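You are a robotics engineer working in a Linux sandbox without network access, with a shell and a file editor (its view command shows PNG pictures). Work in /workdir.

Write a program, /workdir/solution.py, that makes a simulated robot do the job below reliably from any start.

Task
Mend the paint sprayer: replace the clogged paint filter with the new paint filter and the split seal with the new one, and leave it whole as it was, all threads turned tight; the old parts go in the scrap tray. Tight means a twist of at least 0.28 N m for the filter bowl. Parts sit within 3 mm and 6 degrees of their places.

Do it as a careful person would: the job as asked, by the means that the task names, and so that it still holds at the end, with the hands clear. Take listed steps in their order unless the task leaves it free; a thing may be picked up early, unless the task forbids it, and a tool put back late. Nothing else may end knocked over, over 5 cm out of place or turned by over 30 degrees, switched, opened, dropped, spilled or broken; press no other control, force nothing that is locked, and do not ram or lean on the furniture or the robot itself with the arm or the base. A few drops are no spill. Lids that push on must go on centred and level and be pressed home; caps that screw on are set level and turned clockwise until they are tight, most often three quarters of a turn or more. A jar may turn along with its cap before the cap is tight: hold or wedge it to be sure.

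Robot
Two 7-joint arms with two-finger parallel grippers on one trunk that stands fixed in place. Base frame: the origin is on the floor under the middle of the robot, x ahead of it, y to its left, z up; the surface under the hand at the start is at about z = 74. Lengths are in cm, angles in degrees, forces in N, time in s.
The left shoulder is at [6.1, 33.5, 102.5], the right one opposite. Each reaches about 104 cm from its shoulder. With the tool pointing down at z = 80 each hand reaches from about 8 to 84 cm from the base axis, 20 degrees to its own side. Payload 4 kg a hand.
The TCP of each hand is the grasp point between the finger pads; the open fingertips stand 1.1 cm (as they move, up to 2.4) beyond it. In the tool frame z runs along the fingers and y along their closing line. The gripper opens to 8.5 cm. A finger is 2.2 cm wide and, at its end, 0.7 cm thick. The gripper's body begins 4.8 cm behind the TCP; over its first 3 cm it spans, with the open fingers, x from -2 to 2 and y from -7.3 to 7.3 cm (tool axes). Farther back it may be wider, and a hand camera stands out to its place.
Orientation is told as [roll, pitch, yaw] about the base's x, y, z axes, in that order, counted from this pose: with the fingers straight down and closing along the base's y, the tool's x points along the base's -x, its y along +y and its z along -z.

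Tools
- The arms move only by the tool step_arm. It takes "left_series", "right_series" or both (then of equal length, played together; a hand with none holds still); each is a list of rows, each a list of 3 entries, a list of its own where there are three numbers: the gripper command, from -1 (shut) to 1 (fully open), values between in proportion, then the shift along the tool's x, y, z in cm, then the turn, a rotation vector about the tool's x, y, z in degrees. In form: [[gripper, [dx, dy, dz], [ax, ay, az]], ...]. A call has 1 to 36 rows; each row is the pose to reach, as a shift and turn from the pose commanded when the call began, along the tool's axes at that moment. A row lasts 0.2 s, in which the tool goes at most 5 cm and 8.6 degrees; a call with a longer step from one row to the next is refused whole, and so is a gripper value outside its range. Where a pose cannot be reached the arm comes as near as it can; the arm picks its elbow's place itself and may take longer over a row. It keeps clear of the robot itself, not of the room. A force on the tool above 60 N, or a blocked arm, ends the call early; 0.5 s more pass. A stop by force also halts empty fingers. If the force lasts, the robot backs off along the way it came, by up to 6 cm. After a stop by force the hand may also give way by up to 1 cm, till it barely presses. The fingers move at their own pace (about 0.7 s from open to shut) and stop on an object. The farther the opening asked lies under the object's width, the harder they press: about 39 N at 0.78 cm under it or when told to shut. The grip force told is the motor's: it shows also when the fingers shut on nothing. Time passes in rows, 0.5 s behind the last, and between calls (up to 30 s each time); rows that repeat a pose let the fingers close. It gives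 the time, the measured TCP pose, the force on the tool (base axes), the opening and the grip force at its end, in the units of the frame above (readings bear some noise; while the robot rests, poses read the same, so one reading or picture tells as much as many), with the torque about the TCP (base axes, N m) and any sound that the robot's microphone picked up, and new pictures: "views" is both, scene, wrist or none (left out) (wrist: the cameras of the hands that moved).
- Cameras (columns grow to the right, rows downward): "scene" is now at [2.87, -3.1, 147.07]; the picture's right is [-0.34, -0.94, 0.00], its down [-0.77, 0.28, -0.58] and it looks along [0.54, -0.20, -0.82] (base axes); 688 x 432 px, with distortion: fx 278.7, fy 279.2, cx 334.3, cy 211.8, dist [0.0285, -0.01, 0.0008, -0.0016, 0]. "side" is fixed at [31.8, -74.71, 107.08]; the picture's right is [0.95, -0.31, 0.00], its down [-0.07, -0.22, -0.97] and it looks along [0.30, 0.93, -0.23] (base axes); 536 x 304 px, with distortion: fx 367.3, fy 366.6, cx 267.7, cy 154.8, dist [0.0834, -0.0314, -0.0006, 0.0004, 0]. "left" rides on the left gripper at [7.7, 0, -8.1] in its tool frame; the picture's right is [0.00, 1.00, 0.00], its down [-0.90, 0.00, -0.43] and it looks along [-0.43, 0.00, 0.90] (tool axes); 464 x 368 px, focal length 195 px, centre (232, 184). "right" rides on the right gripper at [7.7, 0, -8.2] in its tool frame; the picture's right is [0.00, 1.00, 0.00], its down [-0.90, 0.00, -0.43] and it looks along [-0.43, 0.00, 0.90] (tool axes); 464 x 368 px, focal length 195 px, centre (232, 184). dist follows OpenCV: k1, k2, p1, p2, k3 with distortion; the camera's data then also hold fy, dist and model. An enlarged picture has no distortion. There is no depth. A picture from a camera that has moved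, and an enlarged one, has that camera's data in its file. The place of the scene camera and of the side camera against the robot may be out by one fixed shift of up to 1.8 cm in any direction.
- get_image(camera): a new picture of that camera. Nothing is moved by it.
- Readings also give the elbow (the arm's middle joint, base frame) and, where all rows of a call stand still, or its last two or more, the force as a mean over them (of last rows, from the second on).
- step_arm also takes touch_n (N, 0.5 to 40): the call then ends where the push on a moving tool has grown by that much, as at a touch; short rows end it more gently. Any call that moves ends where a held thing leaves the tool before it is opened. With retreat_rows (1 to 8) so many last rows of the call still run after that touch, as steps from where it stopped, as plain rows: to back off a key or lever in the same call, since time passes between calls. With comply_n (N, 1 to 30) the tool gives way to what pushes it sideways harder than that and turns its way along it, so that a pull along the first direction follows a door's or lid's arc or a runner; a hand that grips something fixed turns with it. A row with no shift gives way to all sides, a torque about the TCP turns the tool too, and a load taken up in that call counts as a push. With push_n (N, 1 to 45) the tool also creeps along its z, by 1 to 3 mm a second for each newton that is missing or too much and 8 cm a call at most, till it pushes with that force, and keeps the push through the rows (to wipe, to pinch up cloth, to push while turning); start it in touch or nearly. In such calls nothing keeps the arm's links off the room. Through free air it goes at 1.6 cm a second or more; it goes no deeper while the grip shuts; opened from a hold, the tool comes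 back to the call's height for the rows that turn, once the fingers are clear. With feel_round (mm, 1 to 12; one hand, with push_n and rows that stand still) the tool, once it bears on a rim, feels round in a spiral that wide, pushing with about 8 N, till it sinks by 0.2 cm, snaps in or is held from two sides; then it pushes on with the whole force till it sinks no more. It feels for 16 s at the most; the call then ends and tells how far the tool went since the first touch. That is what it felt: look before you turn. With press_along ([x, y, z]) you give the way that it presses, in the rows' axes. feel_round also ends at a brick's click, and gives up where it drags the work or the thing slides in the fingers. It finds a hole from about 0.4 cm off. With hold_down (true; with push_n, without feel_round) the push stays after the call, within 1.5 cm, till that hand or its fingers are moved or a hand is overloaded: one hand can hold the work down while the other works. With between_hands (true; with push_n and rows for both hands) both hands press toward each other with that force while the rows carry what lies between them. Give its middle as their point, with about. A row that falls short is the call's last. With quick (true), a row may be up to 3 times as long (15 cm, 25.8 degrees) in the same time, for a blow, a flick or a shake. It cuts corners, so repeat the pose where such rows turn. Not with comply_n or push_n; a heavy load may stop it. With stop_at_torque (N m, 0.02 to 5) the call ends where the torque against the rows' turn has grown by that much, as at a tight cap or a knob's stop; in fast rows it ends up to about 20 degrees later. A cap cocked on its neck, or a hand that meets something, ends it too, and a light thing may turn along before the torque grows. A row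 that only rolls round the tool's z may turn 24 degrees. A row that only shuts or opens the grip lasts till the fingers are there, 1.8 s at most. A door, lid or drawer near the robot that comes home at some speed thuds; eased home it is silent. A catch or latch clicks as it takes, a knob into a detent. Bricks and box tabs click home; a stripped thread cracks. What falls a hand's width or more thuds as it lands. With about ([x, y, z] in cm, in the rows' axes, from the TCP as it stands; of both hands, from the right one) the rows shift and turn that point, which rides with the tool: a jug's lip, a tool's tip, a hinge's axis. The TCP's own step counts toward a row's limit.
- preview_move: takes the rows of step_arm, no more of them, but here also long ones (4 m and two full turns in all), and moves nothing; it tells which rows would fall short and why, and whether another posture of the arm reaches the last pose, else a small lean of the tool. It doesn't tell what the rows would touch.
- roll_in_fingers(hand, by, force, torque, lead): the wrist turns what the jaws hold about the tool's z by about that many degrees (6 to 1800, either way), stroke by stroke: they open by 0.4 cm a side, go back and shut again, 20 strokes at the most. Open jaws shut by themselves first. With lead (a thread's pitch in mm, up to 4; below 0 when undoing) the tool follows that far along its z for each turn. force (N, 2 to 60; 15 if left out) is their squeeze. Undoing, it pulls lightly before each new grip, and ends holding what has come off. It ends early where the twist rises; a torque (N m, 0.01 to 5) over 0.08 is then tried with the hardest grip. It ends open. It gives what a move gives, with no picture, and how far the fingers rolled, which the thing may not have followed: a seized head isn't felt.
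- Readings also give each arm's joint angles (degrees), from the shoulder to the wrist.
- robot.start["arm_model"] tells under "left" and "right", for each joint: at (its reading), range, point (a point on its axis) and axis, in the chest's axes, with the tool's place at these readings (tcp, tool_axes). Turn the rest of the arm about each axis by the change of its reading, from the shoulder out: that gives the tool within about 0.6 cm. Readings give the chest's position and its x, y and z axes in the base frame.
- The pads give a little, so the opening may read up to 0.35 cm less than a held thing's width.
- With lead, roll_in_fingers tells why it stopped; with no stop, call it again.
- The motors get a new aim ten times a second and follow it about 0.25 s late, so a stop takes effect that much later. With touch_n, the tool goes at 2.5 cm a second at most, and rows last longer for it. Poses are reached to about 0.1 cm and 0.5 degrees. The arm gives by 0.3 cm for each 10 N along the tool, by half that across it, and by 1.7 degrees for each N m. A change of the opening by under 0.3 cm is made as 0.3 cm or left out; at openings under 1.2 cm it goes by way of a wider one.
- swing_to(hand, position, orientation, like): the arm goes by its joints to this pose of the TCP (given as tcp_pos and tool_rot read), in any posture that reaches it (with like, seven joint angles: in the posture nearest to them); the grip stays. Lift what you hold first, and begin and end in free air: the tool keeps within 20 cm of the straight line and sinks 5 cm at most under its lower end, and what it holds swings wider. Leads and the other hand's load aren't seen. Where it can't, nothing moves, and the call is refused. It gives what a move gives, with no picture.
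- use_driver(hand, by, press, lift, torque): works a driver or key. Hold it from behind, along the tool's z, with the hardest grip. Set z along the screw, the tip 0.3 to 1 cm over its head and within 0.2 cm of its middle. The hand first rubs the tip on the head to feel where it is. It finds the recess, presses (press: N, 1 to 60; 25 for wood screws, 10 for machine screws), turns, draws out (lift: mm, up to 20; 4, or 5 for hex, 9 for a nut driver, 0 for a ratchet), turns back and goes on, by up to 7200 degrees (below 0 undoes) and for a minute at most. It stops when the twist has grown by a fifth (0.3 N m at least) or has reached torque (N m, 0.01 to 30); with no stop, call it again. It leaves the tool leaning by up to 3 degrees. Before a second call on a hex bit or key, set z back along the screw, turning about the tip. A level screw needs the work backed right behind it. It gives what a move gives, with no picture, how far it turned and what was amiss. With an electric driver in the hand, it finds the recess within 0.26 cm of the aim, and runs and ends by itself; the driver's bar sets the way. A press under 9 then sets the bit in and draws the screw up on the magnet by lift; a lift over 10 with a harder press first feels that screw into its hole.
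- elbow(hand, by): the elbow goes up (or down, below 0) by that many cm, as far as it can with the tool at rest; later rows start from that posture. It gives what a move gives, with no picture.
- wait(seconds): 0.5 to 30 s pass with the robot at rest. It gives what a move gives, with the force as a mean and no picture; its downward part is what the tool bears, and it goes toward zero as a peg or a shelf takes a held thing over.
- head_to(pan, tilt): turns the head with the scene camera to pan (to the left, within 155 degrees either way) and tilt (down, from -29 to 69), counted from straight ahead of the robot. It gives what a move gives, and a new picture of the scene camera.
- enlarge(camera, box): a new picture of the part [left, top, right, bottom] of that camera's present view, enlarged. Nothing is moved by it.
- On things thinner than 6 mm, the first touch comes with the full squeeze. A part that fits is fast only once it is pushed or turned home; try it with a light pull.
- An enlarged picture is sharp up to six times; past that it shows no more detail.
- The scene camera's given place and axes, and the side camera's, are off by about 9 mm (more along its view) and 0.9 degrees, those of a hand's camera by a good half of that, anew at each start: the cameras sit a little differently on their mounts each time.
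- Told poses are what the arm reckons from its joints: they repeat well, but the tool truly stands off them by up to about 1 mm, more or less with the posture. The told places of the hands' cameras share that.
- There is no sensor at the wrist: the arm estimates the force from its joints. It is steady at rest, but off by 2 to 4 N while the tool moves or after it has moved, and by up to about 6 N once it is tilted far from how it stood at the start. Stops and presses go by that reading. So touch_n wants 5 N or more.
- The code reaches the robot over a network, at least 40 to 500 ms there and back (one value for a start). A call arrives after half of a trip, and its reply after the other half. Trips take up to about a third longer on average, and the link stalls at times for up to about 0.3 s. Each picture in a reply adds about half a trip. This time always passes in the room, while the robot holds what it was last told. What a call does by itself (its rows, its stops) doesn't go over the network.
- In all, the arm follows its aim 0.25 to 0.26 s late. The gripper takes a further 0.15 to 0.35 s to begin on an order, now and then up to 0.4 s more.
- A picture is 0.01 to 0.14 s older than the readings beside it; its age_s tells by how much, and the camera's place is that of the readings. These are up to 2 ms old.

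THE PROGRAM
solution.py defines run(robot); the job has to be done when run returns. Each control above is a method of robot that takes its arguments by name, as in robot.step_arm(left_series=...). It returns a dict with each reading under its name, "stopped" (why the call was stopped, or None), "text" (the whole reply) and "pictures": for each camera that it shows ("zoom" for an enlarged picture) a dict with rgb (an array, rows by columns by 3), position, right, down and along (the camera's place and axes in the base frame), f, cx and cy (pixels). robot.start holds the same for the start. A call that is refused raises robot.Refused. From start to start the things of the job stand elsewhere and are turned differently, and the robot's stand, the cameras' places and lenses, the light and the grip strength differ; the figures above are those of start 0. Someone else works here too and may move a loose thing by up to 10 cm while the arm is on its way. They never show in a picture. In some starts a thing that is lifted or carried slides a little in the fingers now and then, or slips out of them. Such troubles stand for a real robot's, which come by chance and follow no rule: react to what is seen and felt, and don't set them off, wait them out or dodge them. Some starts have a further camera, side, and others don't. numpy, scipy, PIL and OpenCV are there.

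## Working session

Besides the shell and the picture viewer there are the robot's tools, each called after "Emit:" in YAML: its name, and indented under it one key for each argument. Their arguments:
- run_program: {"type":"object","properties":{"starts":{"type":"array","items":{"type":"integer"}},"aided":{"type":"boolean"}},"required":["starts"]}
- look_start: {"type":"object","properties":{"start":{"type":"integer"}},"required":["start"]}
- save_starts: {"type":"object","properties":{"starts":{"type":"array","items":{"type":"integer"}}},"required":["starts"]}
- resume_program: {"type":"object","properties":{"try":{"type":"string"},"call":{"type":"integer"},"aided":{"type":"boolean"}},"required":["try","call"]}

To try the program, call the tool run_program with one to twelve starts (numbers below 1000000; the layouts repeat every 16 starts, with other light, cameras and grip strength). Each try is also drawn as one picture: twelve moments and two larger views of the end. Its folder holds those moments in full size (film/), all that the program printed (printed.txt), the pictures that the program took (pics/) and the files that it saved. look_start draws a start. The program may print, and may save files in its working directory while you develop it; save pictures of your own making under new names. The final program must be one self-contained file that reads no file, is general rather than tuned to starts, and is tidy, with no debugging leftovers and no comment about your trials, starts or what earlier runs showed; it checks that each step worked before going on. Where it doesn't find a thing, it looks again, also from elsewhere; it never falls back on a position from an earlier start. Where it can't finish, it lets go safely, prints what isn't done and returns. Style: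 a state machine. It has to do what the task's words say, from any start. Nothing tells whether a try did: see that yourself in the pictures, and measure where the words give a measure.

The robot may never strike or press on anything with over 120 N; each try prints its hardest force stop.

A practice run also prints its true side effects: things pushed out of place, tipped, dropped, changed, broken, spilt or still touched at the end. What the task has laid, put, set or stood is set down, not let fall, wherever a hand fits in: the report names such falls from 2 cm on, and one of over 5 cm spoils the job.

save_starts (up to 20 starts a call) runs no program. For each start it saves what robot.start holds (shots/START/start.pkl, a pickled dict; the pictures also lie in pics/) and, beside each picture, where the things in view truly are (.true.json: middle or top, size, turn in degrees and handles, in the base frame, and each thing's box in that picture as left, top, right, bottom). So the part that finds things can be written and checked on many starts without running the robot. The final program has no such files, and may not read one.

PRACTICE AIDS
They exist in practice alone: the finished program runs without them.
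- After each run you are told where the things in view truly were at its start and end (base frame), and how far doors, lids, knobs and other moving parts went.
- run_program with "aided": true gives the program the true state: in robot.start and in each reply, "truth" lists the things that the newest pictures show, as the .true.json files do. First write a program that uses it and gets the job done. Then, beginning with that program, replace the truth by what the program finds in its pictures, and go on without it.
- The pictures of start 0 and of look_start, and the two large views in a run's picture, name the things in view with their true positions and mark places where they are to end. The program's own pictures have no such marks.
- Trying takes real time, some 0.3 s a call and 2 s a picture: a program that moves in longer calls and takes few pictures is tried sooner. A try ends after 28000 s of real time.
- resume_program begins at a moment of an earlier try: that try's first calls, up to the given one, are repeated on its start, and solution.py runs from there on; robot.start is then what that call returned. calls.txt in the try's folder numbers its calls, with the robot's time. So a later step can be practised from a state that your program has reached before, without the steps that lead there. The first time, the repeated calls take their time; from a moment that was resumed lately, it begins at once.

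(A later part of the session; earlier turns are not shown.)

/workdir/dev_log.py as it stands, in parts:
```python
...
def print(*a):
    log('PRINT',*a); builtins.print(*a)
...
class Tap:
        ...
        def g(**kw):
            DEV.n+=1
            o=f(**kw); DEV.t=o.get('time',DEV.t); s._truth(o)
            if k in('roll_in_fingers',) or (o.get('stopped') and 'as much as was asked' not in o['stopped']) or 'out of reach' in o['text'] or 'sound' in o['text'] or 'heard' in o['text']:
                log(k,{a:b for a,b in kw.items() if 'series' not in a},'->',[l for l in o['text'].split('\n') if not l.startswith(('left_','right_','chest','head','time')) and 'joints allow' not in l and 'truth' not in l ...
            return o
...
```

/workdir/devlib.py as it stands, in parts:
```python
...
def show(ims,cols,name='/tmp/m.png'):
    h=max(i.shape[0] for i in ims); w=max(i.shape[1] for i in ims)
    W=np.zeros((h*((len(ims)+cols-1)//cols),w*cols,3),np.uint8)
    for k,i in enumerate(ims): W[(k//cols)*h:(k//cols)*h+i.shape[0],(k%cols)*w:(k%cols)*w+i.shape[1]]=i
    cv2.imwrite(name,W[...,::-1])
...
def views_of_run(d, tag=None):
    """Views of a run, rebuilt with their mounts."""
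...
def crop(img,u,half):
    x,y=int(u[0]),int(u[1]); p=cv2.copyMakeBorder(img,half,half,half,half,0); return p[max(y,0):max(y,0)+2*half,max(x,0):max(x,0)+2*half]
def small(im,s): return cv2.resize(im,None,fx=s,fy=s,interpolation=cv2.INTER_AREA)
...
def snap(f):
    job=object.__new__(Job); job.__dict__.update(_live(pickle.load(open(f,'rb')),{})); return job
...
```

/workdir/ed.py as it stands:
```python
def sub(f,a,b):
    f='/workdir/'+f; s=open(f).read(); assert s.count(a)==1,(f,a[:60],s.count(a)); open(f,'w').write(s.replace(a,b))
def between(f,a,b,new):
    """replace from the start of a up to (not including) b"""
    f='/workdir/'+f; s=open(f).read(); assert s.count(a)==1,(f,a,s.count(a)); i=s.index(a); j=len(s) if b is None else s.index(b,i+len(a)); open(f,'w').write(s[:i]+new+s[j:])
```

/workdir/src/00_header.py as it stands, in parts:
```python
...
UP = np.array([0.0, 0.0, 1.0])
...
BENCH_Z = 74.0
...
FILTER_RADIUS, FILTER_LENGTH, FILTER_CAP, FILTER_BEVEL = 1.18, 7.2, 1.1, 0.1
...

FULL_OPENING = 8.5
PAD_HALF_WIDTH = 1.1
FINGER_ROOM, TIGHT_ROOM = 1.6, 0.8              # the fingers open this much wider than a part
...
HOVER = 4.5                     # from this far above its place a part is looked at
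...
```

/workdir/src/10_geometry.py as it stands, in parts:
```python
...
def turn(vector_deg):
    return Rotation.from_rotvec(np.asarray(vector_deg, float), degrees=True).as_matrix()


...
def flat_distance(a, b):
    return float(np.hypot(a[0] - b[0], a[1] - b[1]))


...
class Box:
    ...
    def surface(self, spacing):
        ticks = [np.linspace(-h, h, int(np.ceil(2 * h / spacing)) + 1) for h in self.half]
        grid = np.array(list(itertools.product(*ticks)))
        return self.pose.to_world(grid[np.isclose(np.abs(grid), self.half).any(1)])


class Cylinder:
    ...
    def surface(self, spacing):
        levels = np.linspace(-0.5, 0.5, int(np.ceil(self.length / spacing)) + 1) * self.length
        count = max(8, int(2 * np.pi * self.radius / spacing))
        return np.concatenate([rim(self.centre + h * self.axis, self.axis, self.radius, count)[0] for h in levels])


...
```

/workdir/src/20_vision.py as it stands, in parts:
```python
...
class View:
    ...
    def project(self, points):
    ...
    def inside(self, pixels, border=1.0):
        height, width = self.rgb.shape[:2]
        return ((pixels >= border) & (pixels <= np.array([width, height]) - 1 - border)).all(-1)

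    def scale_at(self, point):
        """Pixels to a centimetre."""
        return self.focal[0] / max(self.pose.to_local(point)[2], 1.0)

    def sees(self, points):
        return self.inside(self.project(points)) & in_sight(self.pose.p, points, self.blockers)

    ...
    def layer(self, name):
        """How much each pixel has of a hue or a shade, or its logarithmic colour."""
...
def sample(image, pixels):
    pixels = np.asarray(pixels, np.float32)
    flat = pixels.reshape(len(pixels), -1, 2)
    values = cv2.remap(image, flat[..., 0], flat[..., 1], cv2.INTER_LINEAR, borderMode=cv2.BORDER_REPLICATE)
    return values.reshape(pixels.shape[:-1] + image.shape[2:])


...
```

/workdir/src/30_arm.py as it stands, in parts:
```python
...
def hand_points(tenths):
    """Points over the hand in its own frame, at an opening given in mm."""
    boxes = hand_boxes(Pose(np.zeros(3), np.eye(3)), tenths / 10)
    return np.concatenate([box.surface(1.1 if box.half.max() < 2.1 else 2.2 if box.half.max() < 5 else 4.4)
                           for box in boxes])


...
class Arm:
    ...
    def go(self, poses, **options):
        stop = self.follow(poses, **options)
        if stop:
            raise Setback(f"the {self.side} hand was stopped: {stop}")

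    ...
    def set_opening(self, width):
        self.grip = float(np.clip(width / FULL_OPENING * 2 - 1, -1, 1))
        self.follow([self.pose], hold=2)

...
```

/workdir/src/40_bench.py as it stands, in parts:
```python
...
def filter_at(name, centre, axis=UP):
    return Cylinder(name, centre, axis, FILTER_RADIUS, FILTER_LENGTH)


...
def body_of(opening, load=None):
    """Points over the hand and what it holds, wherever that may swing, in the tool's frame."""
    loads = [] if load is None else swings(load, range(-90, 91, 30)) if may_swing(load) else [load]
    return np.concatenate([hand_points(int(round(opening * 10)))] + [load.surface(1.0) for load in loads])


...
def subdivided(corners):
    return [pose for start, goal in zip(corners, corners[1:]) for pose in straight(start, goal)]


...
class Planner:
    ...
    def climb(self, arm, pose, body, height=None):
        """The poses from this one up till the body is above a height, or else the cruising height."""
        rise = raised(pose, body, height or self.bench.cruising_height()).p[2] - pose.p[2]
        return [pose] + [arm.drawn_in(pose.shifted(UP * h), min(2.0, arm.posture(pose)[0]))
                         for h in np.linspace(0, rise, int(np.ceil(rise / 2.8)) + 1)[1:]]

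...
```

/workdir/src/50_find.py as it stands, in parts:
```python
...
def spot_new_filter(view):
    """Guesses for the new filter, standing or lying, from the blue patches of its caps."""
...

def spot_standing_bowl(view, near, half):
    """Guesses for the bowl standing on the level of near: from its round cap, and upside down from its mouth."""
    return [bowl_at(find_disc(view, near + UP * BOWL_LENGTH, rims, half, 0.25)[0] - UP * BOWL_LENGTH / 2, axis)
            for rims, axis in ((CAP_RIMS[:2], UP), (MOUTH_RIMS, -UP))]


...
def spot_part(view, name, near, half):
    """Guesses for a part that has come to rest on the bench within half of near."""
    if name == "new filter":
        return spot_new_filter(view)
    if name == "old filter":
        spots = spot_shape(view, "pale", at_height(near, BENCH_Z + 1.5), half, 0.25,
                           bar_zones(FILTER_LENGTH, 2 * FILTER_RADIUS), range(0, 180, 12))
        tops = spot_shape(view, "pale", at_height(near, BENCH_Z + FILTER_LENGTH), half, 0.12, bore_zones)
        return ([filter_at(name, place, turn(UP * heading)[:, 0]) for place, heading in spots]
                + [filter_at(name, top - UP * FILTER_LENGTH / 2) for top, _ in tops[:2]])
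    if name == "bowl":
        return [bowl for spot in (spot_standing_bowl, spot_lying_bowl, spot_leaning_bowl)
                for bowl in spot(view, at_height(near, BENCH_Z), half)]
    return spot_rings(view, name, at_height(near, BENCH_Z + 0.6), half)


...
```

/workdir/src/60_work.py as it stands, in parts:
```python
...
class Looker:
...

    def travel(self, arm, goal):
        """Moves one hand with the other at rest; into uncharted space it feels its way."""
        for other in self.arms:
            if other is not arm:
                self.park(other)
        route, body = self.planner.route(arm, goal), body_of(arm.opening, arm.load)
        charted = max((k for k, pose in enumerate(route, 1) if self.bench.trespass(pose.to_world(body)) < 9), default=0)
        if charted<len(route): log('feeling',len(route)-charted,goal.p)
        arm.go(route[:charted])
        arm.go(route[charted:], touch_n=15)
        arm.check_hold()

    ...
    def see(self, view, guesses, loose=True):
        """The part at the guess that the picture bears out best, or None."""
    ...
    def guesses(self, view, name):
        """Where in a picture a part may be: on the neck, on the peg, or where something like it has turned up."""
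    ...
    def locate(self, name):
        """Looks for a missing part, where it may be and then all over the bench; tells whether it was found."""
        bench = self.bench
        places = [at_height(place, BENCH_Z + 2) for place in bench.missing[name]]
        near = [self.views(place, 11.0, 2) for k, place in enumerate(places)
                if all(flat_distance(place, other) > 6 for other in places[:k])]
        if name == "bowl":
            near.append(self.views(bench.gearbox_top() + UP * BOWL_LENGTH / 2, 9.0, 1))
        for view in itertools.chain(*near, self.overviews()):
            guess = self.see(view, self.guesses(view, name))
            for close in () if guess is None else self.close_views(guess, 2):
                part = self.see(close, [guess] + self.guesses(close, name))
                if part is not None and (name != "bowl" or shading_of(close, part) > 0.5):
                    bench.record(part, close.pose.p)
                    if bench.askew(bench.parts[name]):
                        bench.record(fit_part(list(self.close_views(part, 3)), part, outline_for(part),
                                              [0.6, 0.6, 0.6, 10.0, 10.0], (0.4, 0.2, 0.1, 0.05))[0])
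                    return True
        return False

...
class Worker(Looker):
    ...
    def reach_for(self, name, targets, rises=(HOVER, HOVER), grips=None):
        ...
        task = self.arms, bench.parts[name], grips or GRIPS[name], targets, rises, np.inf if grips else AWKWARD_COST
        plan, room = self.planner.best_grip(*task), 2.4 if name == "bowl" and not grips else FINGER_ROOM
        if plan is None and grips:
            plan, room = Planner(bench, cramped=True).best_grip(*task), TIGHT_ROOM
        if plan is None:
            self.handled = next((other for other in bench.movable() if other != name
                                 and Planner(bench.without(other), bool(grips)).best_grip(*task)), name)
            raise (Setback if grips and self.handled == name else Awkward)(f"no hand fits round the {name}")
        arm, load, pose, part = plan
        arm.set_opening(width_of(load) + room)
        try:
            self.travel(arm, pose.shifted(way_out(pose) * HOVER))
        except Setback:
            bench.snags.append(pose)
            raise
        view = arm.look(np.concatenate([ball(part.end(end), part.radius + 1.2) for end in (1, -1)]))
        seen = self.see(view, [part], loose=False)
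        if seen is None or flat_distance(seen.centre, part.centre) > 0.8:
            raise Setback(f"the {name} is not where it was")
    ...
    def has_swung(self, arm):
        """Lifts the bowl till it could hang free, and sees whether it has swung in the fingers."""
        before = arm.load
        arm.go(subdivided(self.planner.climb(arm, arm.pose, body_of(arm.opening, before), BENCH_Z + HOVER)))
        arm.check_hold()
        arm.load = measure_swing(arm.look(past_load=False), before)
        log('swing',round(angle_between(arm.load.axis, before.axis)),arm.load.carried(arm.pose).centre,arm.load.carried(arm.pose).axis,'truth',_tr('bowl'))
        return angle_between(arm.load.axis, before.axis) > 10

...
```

```bash
cd /workdir; for s in 608:159 610:172 611:153; do echo == $s; awk -v n=${s#*:} '{k=substr($0,2,3)+0} k>=n' runs/069_start${s%:*}/log.txt | grep -v -E "places|STATE decide|roll_in" | head -11 | cut -c1-230; done
```

```text
== 608:159
[159  496.6  61.3] see bowl [69.57  6.   84.09] [0.01 0.02 1.  ] 0.78 1 truth ([69.7, 6.0, 84.1], 1)
[166  510.6  61.3] LOWER gap 0.08 F [-2.1  1.2  0.9] open 4.4
[169  514.5  62.4] see bowl [69.62  6.03 79.42] [ 0. -0.  1.] 0.8 1 truth ([69.7, 6.0, 79.4], 0)
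[169  514.5  62.4] STATE scrap_filter
[169  514.5  63.2] GRIP old filter right slant 45 centre [-1.63  0.    3.72] at [59.3   3.63 88.18] lean [43. 12.] hd -75 posture [  12.2   63.1 -109.    39.9] risk 0.0 part [58.92  5.06 84.4 ] truth ([59.0, 5.0, 84.4], 0)
[172  522.2  63.3] see old filter [58.92  5.06 84.4 ] [0. 0. 1.] 0.0 1 truth ([57.8, 5.5, 84.5], 25)
[172  522.2  63.3] PRINT scrap_filter: the old filter is not where it was
[172  522.2  63.3] STATE recover
[174  528.9  63.3] step_arm {'views': 'none'} -> ['heard: thud, thud']
[175  530.2  63.3] STATE find_part
[177  534.0  64.5] see old filter [58.92  5.19 83.33] [-0.01 -0.02  1.  ] 1.0 1 truth ([42.8, 20.1, 1.2], 90)
== 610:172
[172  602.4 126.8] see bowl [ 67.69 -13.25  76.57] [-0.49  0.87 -0.04] 0.82 1 truth ([67.7, -13.2, 76.6], 91)
[172  602.4 126.8] STATE bring_out
[182  627.3 152.1] GRIP bowl right slant -45 centre [0.14 0.   1.07] at [ 67.26 -12.49  77.15] lean [-39. -22.] hd 120 posture [  9.   74.9 126.4  57.4] risk 0.8 part [ 67.68 -13.24  76.49] truth ([67.7, -13.2, 76.6], 91)
[186  663.1 152.3] see bowl [ 67.63 -13.26  76.55] [-0.49  0.87 -0.  ] 0.86 1 truth ([67.7, -13.2, 76.6], 91)
[197  687.2 152.8] HOVER bowl [55.8  -2.49 79.4 ] [ 0. -0.  1.] lean [-32. -32.] hd -45 posture [ 15.7  70.8 -45.3  59.3] risk 0.0 open 4.35
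[198  687.2 153.1] see bowl [55.76 -2.5  84.01] [ 0.01 -0.01  1.  ] 0.79 1 truth ([55.7, -2.4, 83.9], 1)
[205  699.7 153.1] LOWER gap 0.04 F [ 0.5  2.  -0.7] open 4.35
[208  703.6 153.5] see bowl [55.92 -2.65 79.29] [ 0.01 -0.01  1.  ] 0.59 1 truth ([55.9, -2.5, 79.4], 0)
[208  703.6 153.5] STATE scrap_filter
[208  703.6 154.3] GRIP old filter right slant -45 centre [1.63 0.   3.72] at [57.58  9.93 88.18] lean [  0. -45.] hd 0 posture [ 20.4  46.6 -67.3  77.3] risk 0.0 part [59.06  9.93 84.4 ] truth ([59.0, 10.0, 84.4], 0)
[211  710.9 154.4] see old filter [59.17  9.89 84.4 ] [0. 0. 1.] 0.07 1 truth ([59.9, 11.2, 84.4], 30)
== 611:153
[153  459.1  58.7] see bowl [ 53.82 -11.24  76.61] [-0.01 -1.   -0.  ] 0.58 1 truth ([53.9, -11.3, 76.6], 91)
[167  485.4  59.3] HOVER bowl [69.68 -2.78 79.4 ] [-0.  0.  1.] lean [ 58. -16.] hd -105 posture [  16.9   48.2 -136.2   77.1] risk 0.0 open 4.35
[168  485.4  60.4] see bowl [69.59 -2.93 83.95] [0.   0.01 1.  ] 0.73 1 truth ([69.6, -2.9, 83.9], 1)
[175  498.2  60.4] LOWER gap 0.07 F [ 0.4  2.2 -2.4] open 4.35
[178  501.9  61.5] see bowl [69.82 -2.82 79.44] [-0.   -0.01  1.  ] 0.81 1 truth ([69.8, -2.8, 79.4], 0)
[178  501.9  61.5] STATE scrap_filter
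[178  501.9  62.3] GRIP old filter right slant 45 centre [-1.63  0.    3.72] at [59.51 -1.46 88.18] lean [43. 12.] hd -75 posture [  13.5   65.1 -113.5   38.9] risk 0.0 part [59.13 -0.03 84.4 ] truth ([59.0, 0.0, 84.4], 0)
[181  508.9  62.4] see old filter [59.13 -0.03 84.4 ] [0. 0. 1.] 0.0 1 truth ([58.4, 0.4, 84.5], 12)
[181  508.9  62.4] PRINT scrap_filter: the old filter is not where it was
[181  508.9  62.4] STATE recover
[184  515.7  62.4] STATE find_part
```

```bash
cd /workdir; grep -A22 "DROPPED" runs/069_start619/log.txt | grep -v "STATE decide" | cut -c1-170 | tail -16; grep -h "DROPPED" runs/069_start61[24]/log.txt; grep "leant" runs/069_start610/log.txt | cut -c1-400; cat > t57.py <<'E'
from devlib import *
ims=[]
P=np.array([66.9,5.2,75.2]); k=0
for v in views_of_run('runs/069_start619'):
    t=v.truth.get('new paint filter')
    if t and np.linalg.norm(np.array(t['centre'])-P)<0.5 and v.inside(v.project(P),10) and k<8:
        s=v.scale_at(P); c=crop(v.rgb,v.project(P),int(8*s)); ims.append(cv2.resize(c,(280,280),interpolation=cv2.INTER_CUBIC)); k+=1; print(v.r['n'],v.r['tag'],round(s,1),t['tilt'],[(g.centre.round(1).tolist(),g.axis.round(1).tolist()) for g in spot_new_filter(v)])
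show(ims,4)
j=snap(sorted(glob.glob('runs/069_start610/snap*bring_out*'))[0]); print(j.arms[0].wrist_length)
E
python t57.py
```

```text
[ 77  271.0   8.0] STATE find_part
[ 79  274.4  13.7] see bowl [74.17  9.12 76.32] [ 0.93 -0.36 -0.01] 0.72 11 truth ([74.2, 9.1, 76.6], 91)
[ 81  282.4  19.8] see bowl [73.93  9.23 76.77] [ 0.93 -0.36 -0.05] 0.72 13 truth ([74.2, 9.1, 76.6], 91)
[ 81  282.4  19.8] LOCATED bowl True [74.09  9.23 76.49] [ 0.93 -0.36  0.  ] truth ([74.2, 9.1, 76.6], 91)
[ 81  282.4  19.8] STATE look_over
[ 83  290.6  20.1] STATE find_part
[ 85  293.0  21.5] see old filter [58.93 10.06 84.4 ] [0. 0. 1.] 0.89 2 truth ([59.0, 10.0, 84.4], 0)
[ 87  296.7  24.5] see old filter [67.86  4.88 74.66] [ 0.99 -0.14  0.03] 1.0 5 truth ([59.0, 10.0, 84.4], 0)
[ 87  296.7  24.5] LOCATED old filter True [67.81  5.14 75.18] [ 0.99 -0.14  0.  ] truth ([59.0, 10.0, 84.4], 0)
[ 87  296.7  24.5] STATE find_part
[ 89  302.2  25.3] see new filter [65.55  5.27 77.81] [-0.01 -0.09  1.  ] 0.37 2 truth ([66.9, 5.2, 75.2], 90)
[ 91  305.7  25.9] see new filter [66.66  5.08 77.51] [ 0.05 -0.13  0.99] 0.34 2 truth ([66.9, 5.2, 75.2], 90)
[ 93  309.4  26.9] see new filter [64.44  5.6  78.12] [ 0. -0.  1.] 0.92 3 truth ([66.9, 5.2, 75.2], 90)
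[ 95  313.2  28.1] see new filter [64.47  5.65 78.  ] [0.13 0.01 0.99] 0.24 3 truth ([66.9, 5.2, 75.2], 90)
[ 97  317.5  28.9] see new filter [64.47  5.81 78.38] [0.05 0.06 1.  ] 0.18 3 truth ([66.9, 5.2, 75.2], 90)
[ 99  321.1  29.9] see new filter [66.98  5.29 78.07] [ 0. -0.  1.] 0.55 3 truth ([66.9, 5.2, 75.2], 90)
[ 76  289.6  11.0] DROPPED bowl 0.2 [60.23  9.83 95.06]
[ 70  270.3   9.1] DROPPED bowl 0.28 [61.39  6.08 95.91]
[158  576.2 126.0] step_arm {'views': 'none', 'touch_n': 6.0} -> ['the left wrist leant on something, up to 61 N', 'hardest press of base, trunk or arm so far: 60 N', 'stops so far: 1', 'stopped in row 32 (left hand): the arm was blocked (hand on something outside); the commanded pose is now the measured one']
79 locate/views/look 19.5 90 [([64.5, 6.8, 78.2], [0.0, 0.0, 1.0]), ([69.5, 6.1, 78.2], [0.0, 0.0, 1.0]), ([66.8, 5.3, 75.2], [1.0, -0.1, 0.0])]
81 locate/views/look 23.0 90 [([62.4, 6.3, 78.2], [0.0, 0.0, 1.0]), ([67.4, 5.6, 78.2], [0.0, 0.0, 1.0]), ([67.0, 5.3, 75.2], [1.0, -0.2, 0.0])]
83 locate_tray/views/look 15.3 90 [([62.2, 4.3, 78.2], [0.0, 0.0, 1.0]), ([67.0, 3.6, 78.2], [0.0, 0.0, 1.0]), ([66.9, 5.3, 75.2], [1.0, -0.2, 0.0])]
85 locate/views/look 15.3 90 [([63.0, 6.6, 78.2], [0.0, 0.0, 1.0]), ([68.0, 5.8, 78.2], [0.0, 0.0, 1.0]), ([67.0, 5.3, 75.2], [1.0, -0.1, 0.0])]
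87 locate/views/look 24.6 90 [([64.0, 8.6, 78.2], [0.0, 0.0, 1.0])]
89 locate/views/look 16.7 90 [([70.1, 4.5, 78.2], [0.0, 0.0, 1.0]), ([65.0, 5.2, 78.2], [0.0, 0.0, 1.0]), ([66.8, 5.3, 75.2], [-1.0, 0.1, 0.0])]
91 locate/views/look 15.3 90 [([62.0, 5.2, 78.2], [0.0, 0.0, 1.0]), ([67.0, 4.5, 78.2], [0.0, 0.0, 1.0]), ([67.1, 5.3, 75.2], [1.0, -0.1, 0.0])]
93 overviews/views/look 4.8 90 [([64.1, 5.6, 78.2], [0.0, 0.0, 1.0]), ([69.3, 4.9, 78.2], [0.0, 0.0, 1.0]), ([66.9, 5.4, 75.2], [1.0, -0.2, 0.0])]
30.960003229974486
```

View /tmp/m.png

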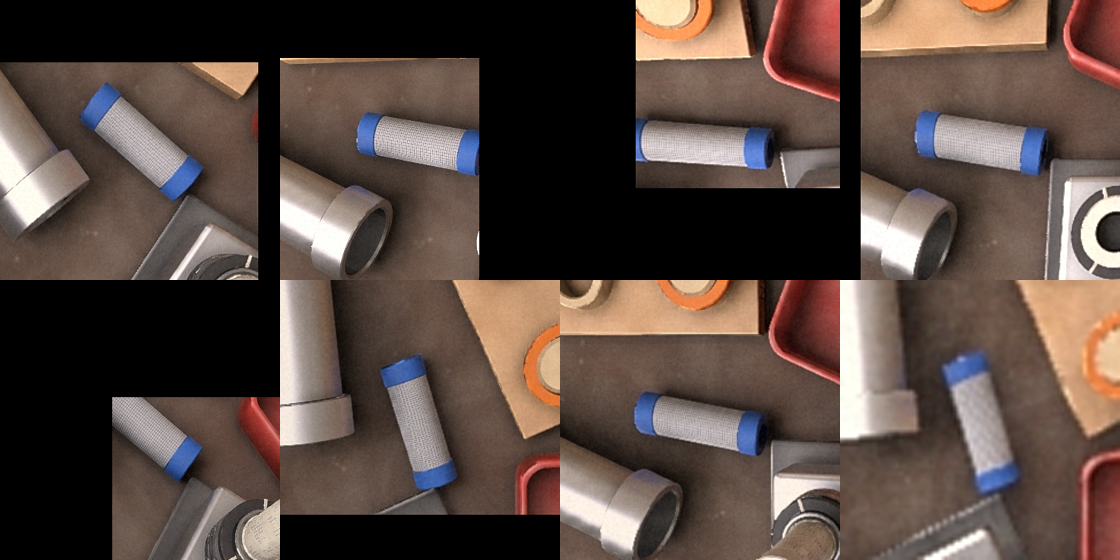

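```bash
cd /workdir; cat > /tmp/e.py <<'E'
from ed import *
sub('src/60_work.py','''        arm, load, pose, part = plan
        arm.set_opening(''','''        arm, load, pose, part = plan
        self.rise_clear(arm)
        arm.set_opening(''')
sub('src/60_work.py','''    def travel(self, arm, goal):''','''    def rise_clear(self, arm, height=None):
        """Lifts the hand and its load above a height, or else above everything on the bench."""
        arm.go(subdivided(self.planner.climb(arm, arm.pose, body_of(arm.opening, arm.load), height)))

    def travel(self, arm, goal):''')
sub('src/60_work.py','''        arm.go(subdivided(self.planner.climb(arm, arm.pose, body_of(arm.opening, before), BENCH_Z + HOVER)))
''','''        self.rise_clear(arm, BENCH_Z + HOVER)
''')
sub('src/60_work.py','''                part = self.see(close, [guess] + self.guesses(close, name))
''','''                part = self.see(close, [guess] + [other for other in self.guesses(close, name)
                                                  if flat_distance(other.centre, guess.centre) < guess.length + 1])
''')
sub('src/50_find.py','''        return ([filter_at(name, place, turn(UP * heading)[:, 0]) for place, heading in spots]
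                + [filter_at(name, top - UP * FILTER_LENGTH / 2) for top, _ in tops[:2]])
''','''        lying = [filter_at(name, place, turn(UP * heading)[:, 0]) for place, heading in spots]
        return ([part for part in lying if not shows_blue(view, part)]
                + [filter_at(name, top - UP * FILTER_LENGTH / 2) for top, _ in tops[:2]])
''')
sub('src/50_find.py','''def spot_standing_bowl(''','''def shows_blue(view, part):
    """Whether a cap of the new filter shows along a part."""
    line = part.centre + np.linspace(-0.6, 0.6, 20)[:, None] * part.length * part.axis
    return sample(view.layer("blue"), view.project(line)).max() > 0.15


def spot_standing_bowl(''')
sub('src/30_arm.py','''    """Points over the hand in its own frame, at an opening given in mm."""''','''    """Points over the hand and round the wrist's joint, in the tool's frame, at an opening given in mm."""''')
sub('src/30_arm.py','''                           for box in boxes])
''','''                           for box in boxes] + [Cylinder("wrist", *WRIST_JOINT).surface(3.0)])
''')
sub('src/00_header.py','''FULL_OPENING = 8.5
''','''WRIST_JOINT = ((0, 0, -31.0), (0, 0, 1), 7.5, 6.0)                    # middle, axis, radius, length
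FULL_OPENING = 8.5
''')
E
python /tmp/e.py; cat > t58.py <<'E'
from devlib import *
for d in ('runs/069_start619','runs/069_start608','runs/062_start5','runs/062_start2','runs/062_start7','runs/068_start500'):
    a,b=[],[]
    for v in views_of_run(d):
        for nm,L in (('new paint filter',a),('clogged paint filter',b)):
            t=v.truth.get(nm)
            if t and abs(t['tilt']-90)<3 and t['centre'][2]<76 and v.inside(v.project(np.array(t['centre'])),40) and v.sees(np.array([t['centre']]))[0]:
                best=max(sample(v.layer('blue'),v.project(np.array(t['centre'])+np.linspace(-.6,.6,20)[:,None]*7.2*turn(UP*h)[:,0])).max() for h in (t['yaw'],t['yaw']+90))
                L.append(round(float(best),2))
    print(d,'new',np.percentile(a,(0,25,50,100)) if a else '', 'old',np.percentile(b,(0,50,100)) if b else '')
E
python t58.py; grep -A32 "STATE fit_filter" runs/069_start616/log.txt | grep -v -E "STATE decide|places" | cut -c1-200 | head -48
```

```text
runs/069_start619 new [0.26 0.28 0.29 0.33] old 
runs/069_start608 new  old [-0.06 -0.04  0.1 ]
runs/062_start5 new [0.32 0.33 0.34 0.37] old [-0.02 -0.01  0.  ]
runs/062_start2 new  old 
runs/062_start7 new [0.12 0.28 0.3  0.35] old [0.   0.   0.01]
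runs/068_start500 new [0.27 0.28 0.3  0.35] old [-0.02 -0.01  0.  ]
[162  464.2  34.7] STATE fit_filter
[162  464.2  34.9] GRIP new filter right slant -15 centre [0.6  0.   3.46] at [ 75.62 -10.01  82.3 ] lean [ -8. -13.] hd -30 posture [   4.7   67.1 -117.4   24.3] risk 0.0 part [ 75.9  -10.17  78.8 ] 
[165  470.0  35.1] see new filter [ 75.89 -10.14  78.84] [ 0.01 -0.    1.  ] 0.98 1 truth ([75.9, -10.2, 78.8], 0)
[178  489.8  35.1] step_arm {'views': 'none'} -> ['stopped in row 5 (right hand): the held thing left the tool; the commanded pose is now the measured one']
[178  489.8  35.1] PRINT fit_filter: the right hand was stopped: stopped in row 5 (right hand): the held thing left the tool; the commanded pose is now the measured one
[178  489.8  35.1] STATE recover
[182  498.8  35.2] STATE find_part
[184  503.0  36.2] see new filter [64.6  -0.84 75.66] [ 1.    0.1  -0.01] 0.92 3 truth ([64.6, -0.8, 75.2], 90)
[185  507.6  36.7] POSTURE right [ 56.83  -5.96 103.26] [74.5, 39.2, 61.6, 77.2, -12.5, 63.6, 128.9] [ 15.  72. -92.  39.]
[186  507.6  37.8] see new filter [64.42 -0.78 75.45] [1.   0.1  0.01] 0.99 4 truth ([64.6, -0.8, 75.2], 90)
[186  507.6  37.8] LOCATED new filter True [64.56 -0.78 75.18] [1.  0.1 0. ] truth ([64.6, -0.8, 75.2], 90)
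[186  507.6  37.8] STATE look_over
[188  511.9  38.9] see old filter [ 55.72 -10.63  75.98] [-0.95  0.32 -0.02] 1.0 4 truth ([55.7, -10.6, 75.6], 90)
[188  511.9  39.0] see old seal [ 52.67 -14.15  74.85] [ 0.02 -0.02  1.  ] 0.94 1 truth ([52.7, -14.2, 74.6], 0)
[188  511.9  39.0] STATE find_part
[191  519.5  43.1] see bowl [65.78 30.87 79.39] [ 0. -0.  1.] 0.98 2 truth ([65.9, 30.9, 79.4], 0)
[193  526.2  52.0] see bowl [65.79 30.91 79.34] [-0. -0.  1.] 0.78 8 truth ([65.9, 30.9, 79.4], 0)
[193  526.2  52.0] LOCATED bowl True [65.76 30.91 79.4 ] [0. 0. 1.] truth ([65.9, 30.9, 79.4], 0)
[193  526.2  52.0] STATE fit_filter
[193  526.2  52.1] PRINT fit_filter: no hand fits round the new filter
[193  526.2  52.1] STATE bring_out
[201  553.3  53.7] UNWIND right [31.4, 18.1, 71.4, 84.1, -17.1, 89.9, 133.9]
[204  560.5  73.2] GRIP new filter left slant 180 centre [-0.3   0.    1.33] at [64.59 -1.07 76.51] lean [0. 0.] hd 96 posture [ 5.2 69.3 49.3 10.9] risk 9.6 part [64.56 -0.78 75.18] truth ([64.6, -0.
[207  587.3  73.4] see new filter [64.51 -0.9  75.25] [-1.  -0.1  0. ] 0.63 1 truth ([64.6, -0.8, 75.2], 90)
[217  604.6  73.5] PRINT bring_out: the new filter is not in the fingers
[217  604.6  73.5] STATE recover
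[218  605.2  73.5] step_arm {'views': 'none'} -> ['stopped in row 1 (left hand): the held thing left the tool; the commanded pose is now the measured one']
[221  613.5  73.6] STATE find_part
[223  617.9  74.6] see new filter [76.16  4.35 75.51] [0.87 0.5  0.02] 0.95 3 truth ([76.4, 4.3, 75.2], 90)
[225  621.8  76.0] see new filter [76.01  4.35 75.6 ] [0.87 0.5  0.  ] 0.94 4 truth ([76.4, 4.3, 75.2], 90)
[225  621.8  76.0] LOCATED new filter True [76.24  4.35 75.18] [0.87 0.5  0.  ] truth ([76.4, 4.3, 75.2], 90)
[225  621.8  76.0] STATE look_over
[227  626.4  77.0] see old filter [ 55.59 -10.6   76.19] [-0.94  0.33 -0.02] 1.0 4 truth ([55.7, -10.6, 75.6], 90)
[227  626.4  77.2] see old seal [ 52.51 -14.13  74.71] [ 0. -0.  1.] 0.89 1 truth ([52.7, -14.2, 74.6], 0)
[227  626.4  77.2] STATE find_part
[229  631.3  80.8] see bowl [65.77 31.   79.44] [ 0.   -0.03  1.  ] 0.97 1 truth ([65.9, 30.9, 79.4], 0)
[231  638.5  89.9] see bowl [65.78 30.95 79.41] [-0.   -0.01  1.  ] 0.82 9 truth ([65.9, 30.9, 79.4], 0)
[231  638.5  89.9] LOCATED bowl True [65.79 30.96 79.4 ] [0. 0. 1.] truth ([65.9, 30.9, 79.4], 0)
[231  638.5  89.9] STATE fit_filter
[231  638.5  90.0] GRIP new filter left slant -45 centre [1.63 0.   3.72] at [72.96  2.47 76.66] lean [ 22. -39.] hd -150 posture [   9.6   57.  -112.2   68.6] risk 8.3 part [76.24  4.35 75.18] truth 
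[234  655.3  90.2] see new filter [76.29  4.32 75.27] [-0.87 -0.5  -0.  ] 0.75 1 truth ([76.4, 4.3, 75.2], 90)
[245  677.0  90.3] HOVER new filter [58.88  5.05 84.4 ] [-0. -0.  1.] lean [ 39. -23.] hd 60 posture [ 9.2 87.7 53.5 50.8] risk 0.0 open 2.31
[247  678.2  90.6] see new filter [58.74  5.02 88.77] [0.03 0.01 1.  ] 0.84 1 truth ([58.9, 5.1, 88.8], 0)
[247  678.2  90.6] sight new filter [1.8  0.01 3.74] [-0.72 -0.01 -0.69] neck [58.74  4.85 74.  ] 0.56
[255  692.3  90.6] LOWER gap -0.08 F [ 1.9  2.6 -0.4] open 2.31
[255  692.3  90.6] fit gap new filter -0.08 foot [58.74  4.85 74.  ] nudge 0 0
[258  696.0  90.9] see new filter [58.73  4.78 84.62] [-0.01 -0.03  1.  ] 0.71 1 truth ([59.0, 5.0, 84.4], 0)
[258  696.0  90.9] STATE put_on_bowl
```

```bash
cd /workdir; sed -n '205,221p' runs/069_start616/calls.txt | cut -c1-200; grep -h -E "GRIP new filter .* slant 180" -A3 runs/06[3457]*/log.txt | cut -c1-190; cat > t59.py <<'E'
from devlib import *
V=[v for v in views_of_run('runs/069_start616') if v.r['n'] in (207,223)]
show([small(v.rgb,.8) for v in V],2)
E
python t59.py
```

```text
205 582.1 s step_arm
206 587.3 s step_arm
207 587.6 s enlarge
208 589.0 s step_arm
209 590.2 s step_arm
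210 591.3 s step_arm
211 592.5 s step_arm
212 595.4 s step_arm
213 596.6 s step_arm
214 599.0 s step_arm
215 601.0 s step_arm
216 602.3 s step_arm
217 604.6 s step_arm
218 605.2 s step_arm
219 606.9 s step_arm
220 612.3 s step_arm
221 613.5 s step_arm
[341  922.3  22.6] GRIP new filter right slant 180 centre [-0.3   0.    1.33] at [51.85 -9.32 76.51] lean [-0. -0.] hd -94 posture [ 21.3  42.9 -46.6  15. ] risk 14.7 part [51.83 -9.62 75.18
[344  953.1  22.7] POSTURE right [51.85 -9.47 80.92] [55.4, 51.1, 49.9, 91.4, -43.9, 59.0, 93.9] [ 21.  49. -48.  14.]
[345  953.1  22.8] see new filter [51.85 -9.67 75.28] [ 1.   -0.07 -0.  ] 0.69 1 truth ([51.8, -9.8, 75.2], 90)
[354  975.3  23.2] HOVER new filter [ 67.79 -18.18  75.18] [-1.  0.  0.] lean [-30.   0.] hd 90 posture [  4.1  85.6 126.7  36.5] risk inf open 7.2
--
[336  845.0  27.9] GRIP new filter left slant 180 centre [-0.3   0.    1.33] at [68.86 30.59 76.33] lean [20. -2.] hd 85 posture [10.2 64.2 65.  33.7] risk inf part [68.93 31.33 75.18] truth
[336  845.0  27.9] PRINT bring_out: no hand fits round the new filter
[336  845.0  27.9] STATE bring_out
[344  884.2  29.7] places [(10.7, [81.0, 21.0]), (10.8, [77.0, 22.0]), (12.1, [73.0, 2.0]), (12.2, [80.0, 25.0]), (12.3, [65.0, 50.0]), (12.6, [68.0, 50.0]), (12.7, [76.0, 3.0]), (12.8, [83.
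--
[374  948.5  66.6] GRIP new filter left slant 180 centre [-0.3   0.    1.33] at [68.91 31.16 76.54] lean [20. -2.] hd -95 posture [  10.3   64.2 -114.6   33.8] risk inf part [68.93 31.33 75.
[376  977.7  66.7] POSTURE left [68.96 31.2  81.08] [37.3, 74.2, 75.8, 62.2, -51.1, 76.6, -66.0] [  10.   69. -112.   32.]
[377  977.7  66.8] see new filter [68.98 31.3  75.22] [ 1.   -0.09 -0.  ] 0.62 1 truth ([68.9, 31.3, 75.2], 90)
[387 1001.0  67.4] HOVER new filter [68.98  1.77 75.18] [-0.87  0.5   0.  ] lean [-13.   8.] hd 60 posture [ 2.1 79.6 99.8  4.7] risk 29.6 open 7.2
--
[298  729.2  23.9] GRIP new filter right slant 180 centre [-0.3   0.    1.33] at [76.37  5.05 76.11] lean [ 59. -11.] hd -101 posture [   5.9   52.2 -114.    64.8] risk inf part [76.56  6.03
[298  729.2  23.9] PRINT bring_out: no hand fits round the new filter
[298  729.2  23.9] STATE bring_out
[308  768.5  25.7] places [(13.3, [73.0, 25.0]), (13.8, [80.0, -22.0]), (14.0, [83.0, 22.0]), (14.0, [77.0, 25.0]), (14.1, [82.0, -20.0]), (14.6, [81.0, 25.0]), (15.6, [75.0, -4.0]), (15.7, 
--
[341  843.0  58.8] GRIP new filter right slant 180 centre [-0.3   0.    1.33] at [76.37  5.05 76.11] lean [ 59. -11.] hd -101 posture [   5.9   52.2 -114.    64.8] risk inf part [76.56  6.03
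[345  869.7  59.0] see new filter [76.54  6.04 75.2 ] [ 0.98 -0.19 -0.  ] 0.66 1 truth ([76.6, 6.2, 75.2], 90)
[355  887.6  59.2] HOVER new filter [72.97 -2.48 75.18] [-0. -1.  0.] lean [ -0. -15.] hd 180 posture [ 6.6 53.1 38.2 21.4] risk 24.3 open 7.2
[356  887.6  59.5] see new filter [73.06 -2.59 79.48] [-0.   -1.    0.01] 0.77 1 truth ([73.1, -2.5, 79.4], 89)
--
[307  809.2  46.2] GRIP new filter right slant 180 centre [0.3  0.   1.33] at [ 86.38 -19.9   76.34] lean [-21. -40.] hd -28 posture [  8.2  42.8 -83.2  71.7] risk inf part [ 87.03 -20.24  7
[309  834.1  46.2] feeling 8 [ 86.38 -19.9   80.84]
[311  847.7  46.2] POSTURE right [ 86.35 -19.96  80.8 ] [37.9, 72.1, 46.2, 56.2, -11.5, 31.1, 129.3] [  8.  45. -88.  68.]
[312  847.7  46.4] see new filter [ 86.98 -20.22  75.25] [ 0.46  0.89 -0.  ] 0.76 1 truth ([87.1, -20.3, 75.2], 90)
```

View /tmp/m.png

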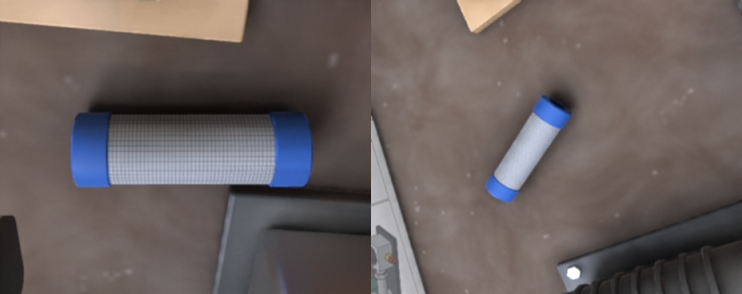

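```bash
cd /workdir && ls && wc -l src/*.py && cat mres.sh && cat build.sh && diff -r src_bak_067 src
```

```text
base.py
build.sh
collect.py
dev_drop.py
dev_job.py
dev_log.py
dev_util.py
devlib.py
devplan.py
ed.py
exp.py
final.py
final_044.py
final_055.py
meas1.py
meas2.py
meas3.py
meas4.py
meas5.py
meas6.py
mont.py
mres.sh
pics
rep.py
resume.sh
runs
sheet.py
shots
solution.py
src
src_bak_027
src_bak_035
src_bak_039
src_bak_044
src_bak_048
src_bak_052
src_bak_054
src_bak_055
src_bak_062
src_bak_067
start0
t1.py
t10.py
t11.py
t12.py
t13.py
t14.py
t15.py
t16.py
t17.py
t18.py
t19.py
t2.py
t20.py
t21.py
t22.py
t23.py
t24.py
t25.py
t26.py
t27.py
t28.py
t29.py
t3.py
t30.py
t31.py
t32.py
t33.py
t34.py
t35.py
t36.py
t37.py
t38.py
t39.py
t4.py
t40.py
t41.py
t42.py
t43.py
t44.py
t45.py
t46.py
t47.py
t48.py
t49.py
t5.py
t50.py
t51.py
t52.py
t53.py
t54.py
t55.py
t56.py
t57.py
t58.py
t59.py
t6.py
t7.py
t8.py
t9.py
x_all.py
x_bowl.py
x_bowl2.py
x_bowl3.py
x_small.py
x_swing.py
   125 src/00_header.py
   154 src/10_geometry.py
   254 src/20_vision.py
   253 src/30_arm.py
   345 src/40_bench.py
   314 src/50_find.py
   151 src/52_find2.py
   412 src/60_work.py
   302 src/70_job.py
  2310 total
#!/bin/bash
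# mres.sh "RUN:CALL[:state] ..." [extra files]: a build that can resume at any of these moments
cd /workdir; python - "$1" > /tmp/resume.py <<'PY'
import sys,glob,re
out=[]
for a in sys.argv[1].split():
    run,call,*st=a.split(':'); f=sorted(glob.glob(f'runs/{run}/snap_{call}_*.pkl'))[0]
    state=st[0] if st else f.split(f'snap_{call}_')[1][:-4]
    t=[float(m[1]) for l in open(f'runs/{run}/log.txt') for m in [re.match(r'\[\s*%s\s+([\d.]+)'%call,l)] if m][0]
    out.append((t,open(f,'rb').read(),state,int(call))); print('#',f,state,t,file=sys.stderr)
print('RESUMES=%r'%out)
print('''_run0=run
def run(robot):
    global RESUME
    RESUME=min(RESUMES,key=lambda r:abs(r[0]-robot.start['time']))[1:]
    _run0(robot)
''')
PY
./build.sh /tmp/resume.py "${@:2}"
#!/bin/bash
cd /workdir; cat src/*.py dev_log.py dev_job.py "$@" > solution.py; python -m pyflakes solution.py 2>/dev/null | head; python -c "import ast;ast.parse(open('solution.py').read())"; date
diff -r src_bak_067/00_header.py src/00_header.py
69a70
> WRIST_JOINT = ((0, 0, -31.0), (0, 0, 1), 7.5, 6.0)                    # middle, axis, radius, length
diff -r src_bak_067/30_arm.py src/30_arm.py
52c52
<     """Points over the hand in its own frame, at an opening given in mm."""
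---
>     """Points over the hand and round the wrist's joint, in the tool's frame, at an opening given in mm."""
55c55
<                            for box in boxes])
---
>                            for box in boxes] + [Cylinder("wrist", *WRIST_JOINT).surface(3.0)])
diff -r src_bak_067/50_find.py src/50_find.py
78a79,84
> def shows_blue(view, part):
>     """Whether a cap of the new filter shows along a part."""
>     line = part.centre + np.linspace(-0.6, 0.6, 20)[:, None] * part.length * part.axis
>     return sample(view.layer("blue"), view.project(line)).max() > 0.15
> 
> 
118c124,125
<         return ([filter_at(name, place, turn(UP * heading)[:, 0]) for place, heading in spots]
---
>         lying = [filter_at(name, place, turn(UP * heading)[:, 0]) for place, heading in spots]
>         return ([part for part in lying if not shows_blue(view, part)]
diff -r src_bak_067/60_work.py src/60_work.py
18a19,22
>     def rise_clear(self, arm, height=None):
>         """Lifts the hand and its load above a height, or else above everything on the bench."""
>         arm.go(subdivided(self.planner.climb(arm, arm.pose, body_of(arm.opening, arm.load), height)))
> 
102c106,107
<                 part = self.see(close, [guess] + self.guesses(close, name))
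---
>                 part = self.see(close, [guess] + [other for other in self.guesses(close, name)
>                                                   if flat_distance(other.centre, guess.centre) < guess.length + 1])
194a200
>         self.rise_clear(arm)
239c245
<         arm.go(subdivided(self.planner.climb(arm, arm.pose, body_of(arm.opening, before), BENCH_Z + HOVER)))
---
>         self.rise_clear(arm, BENCH_Z + HOVER)
```

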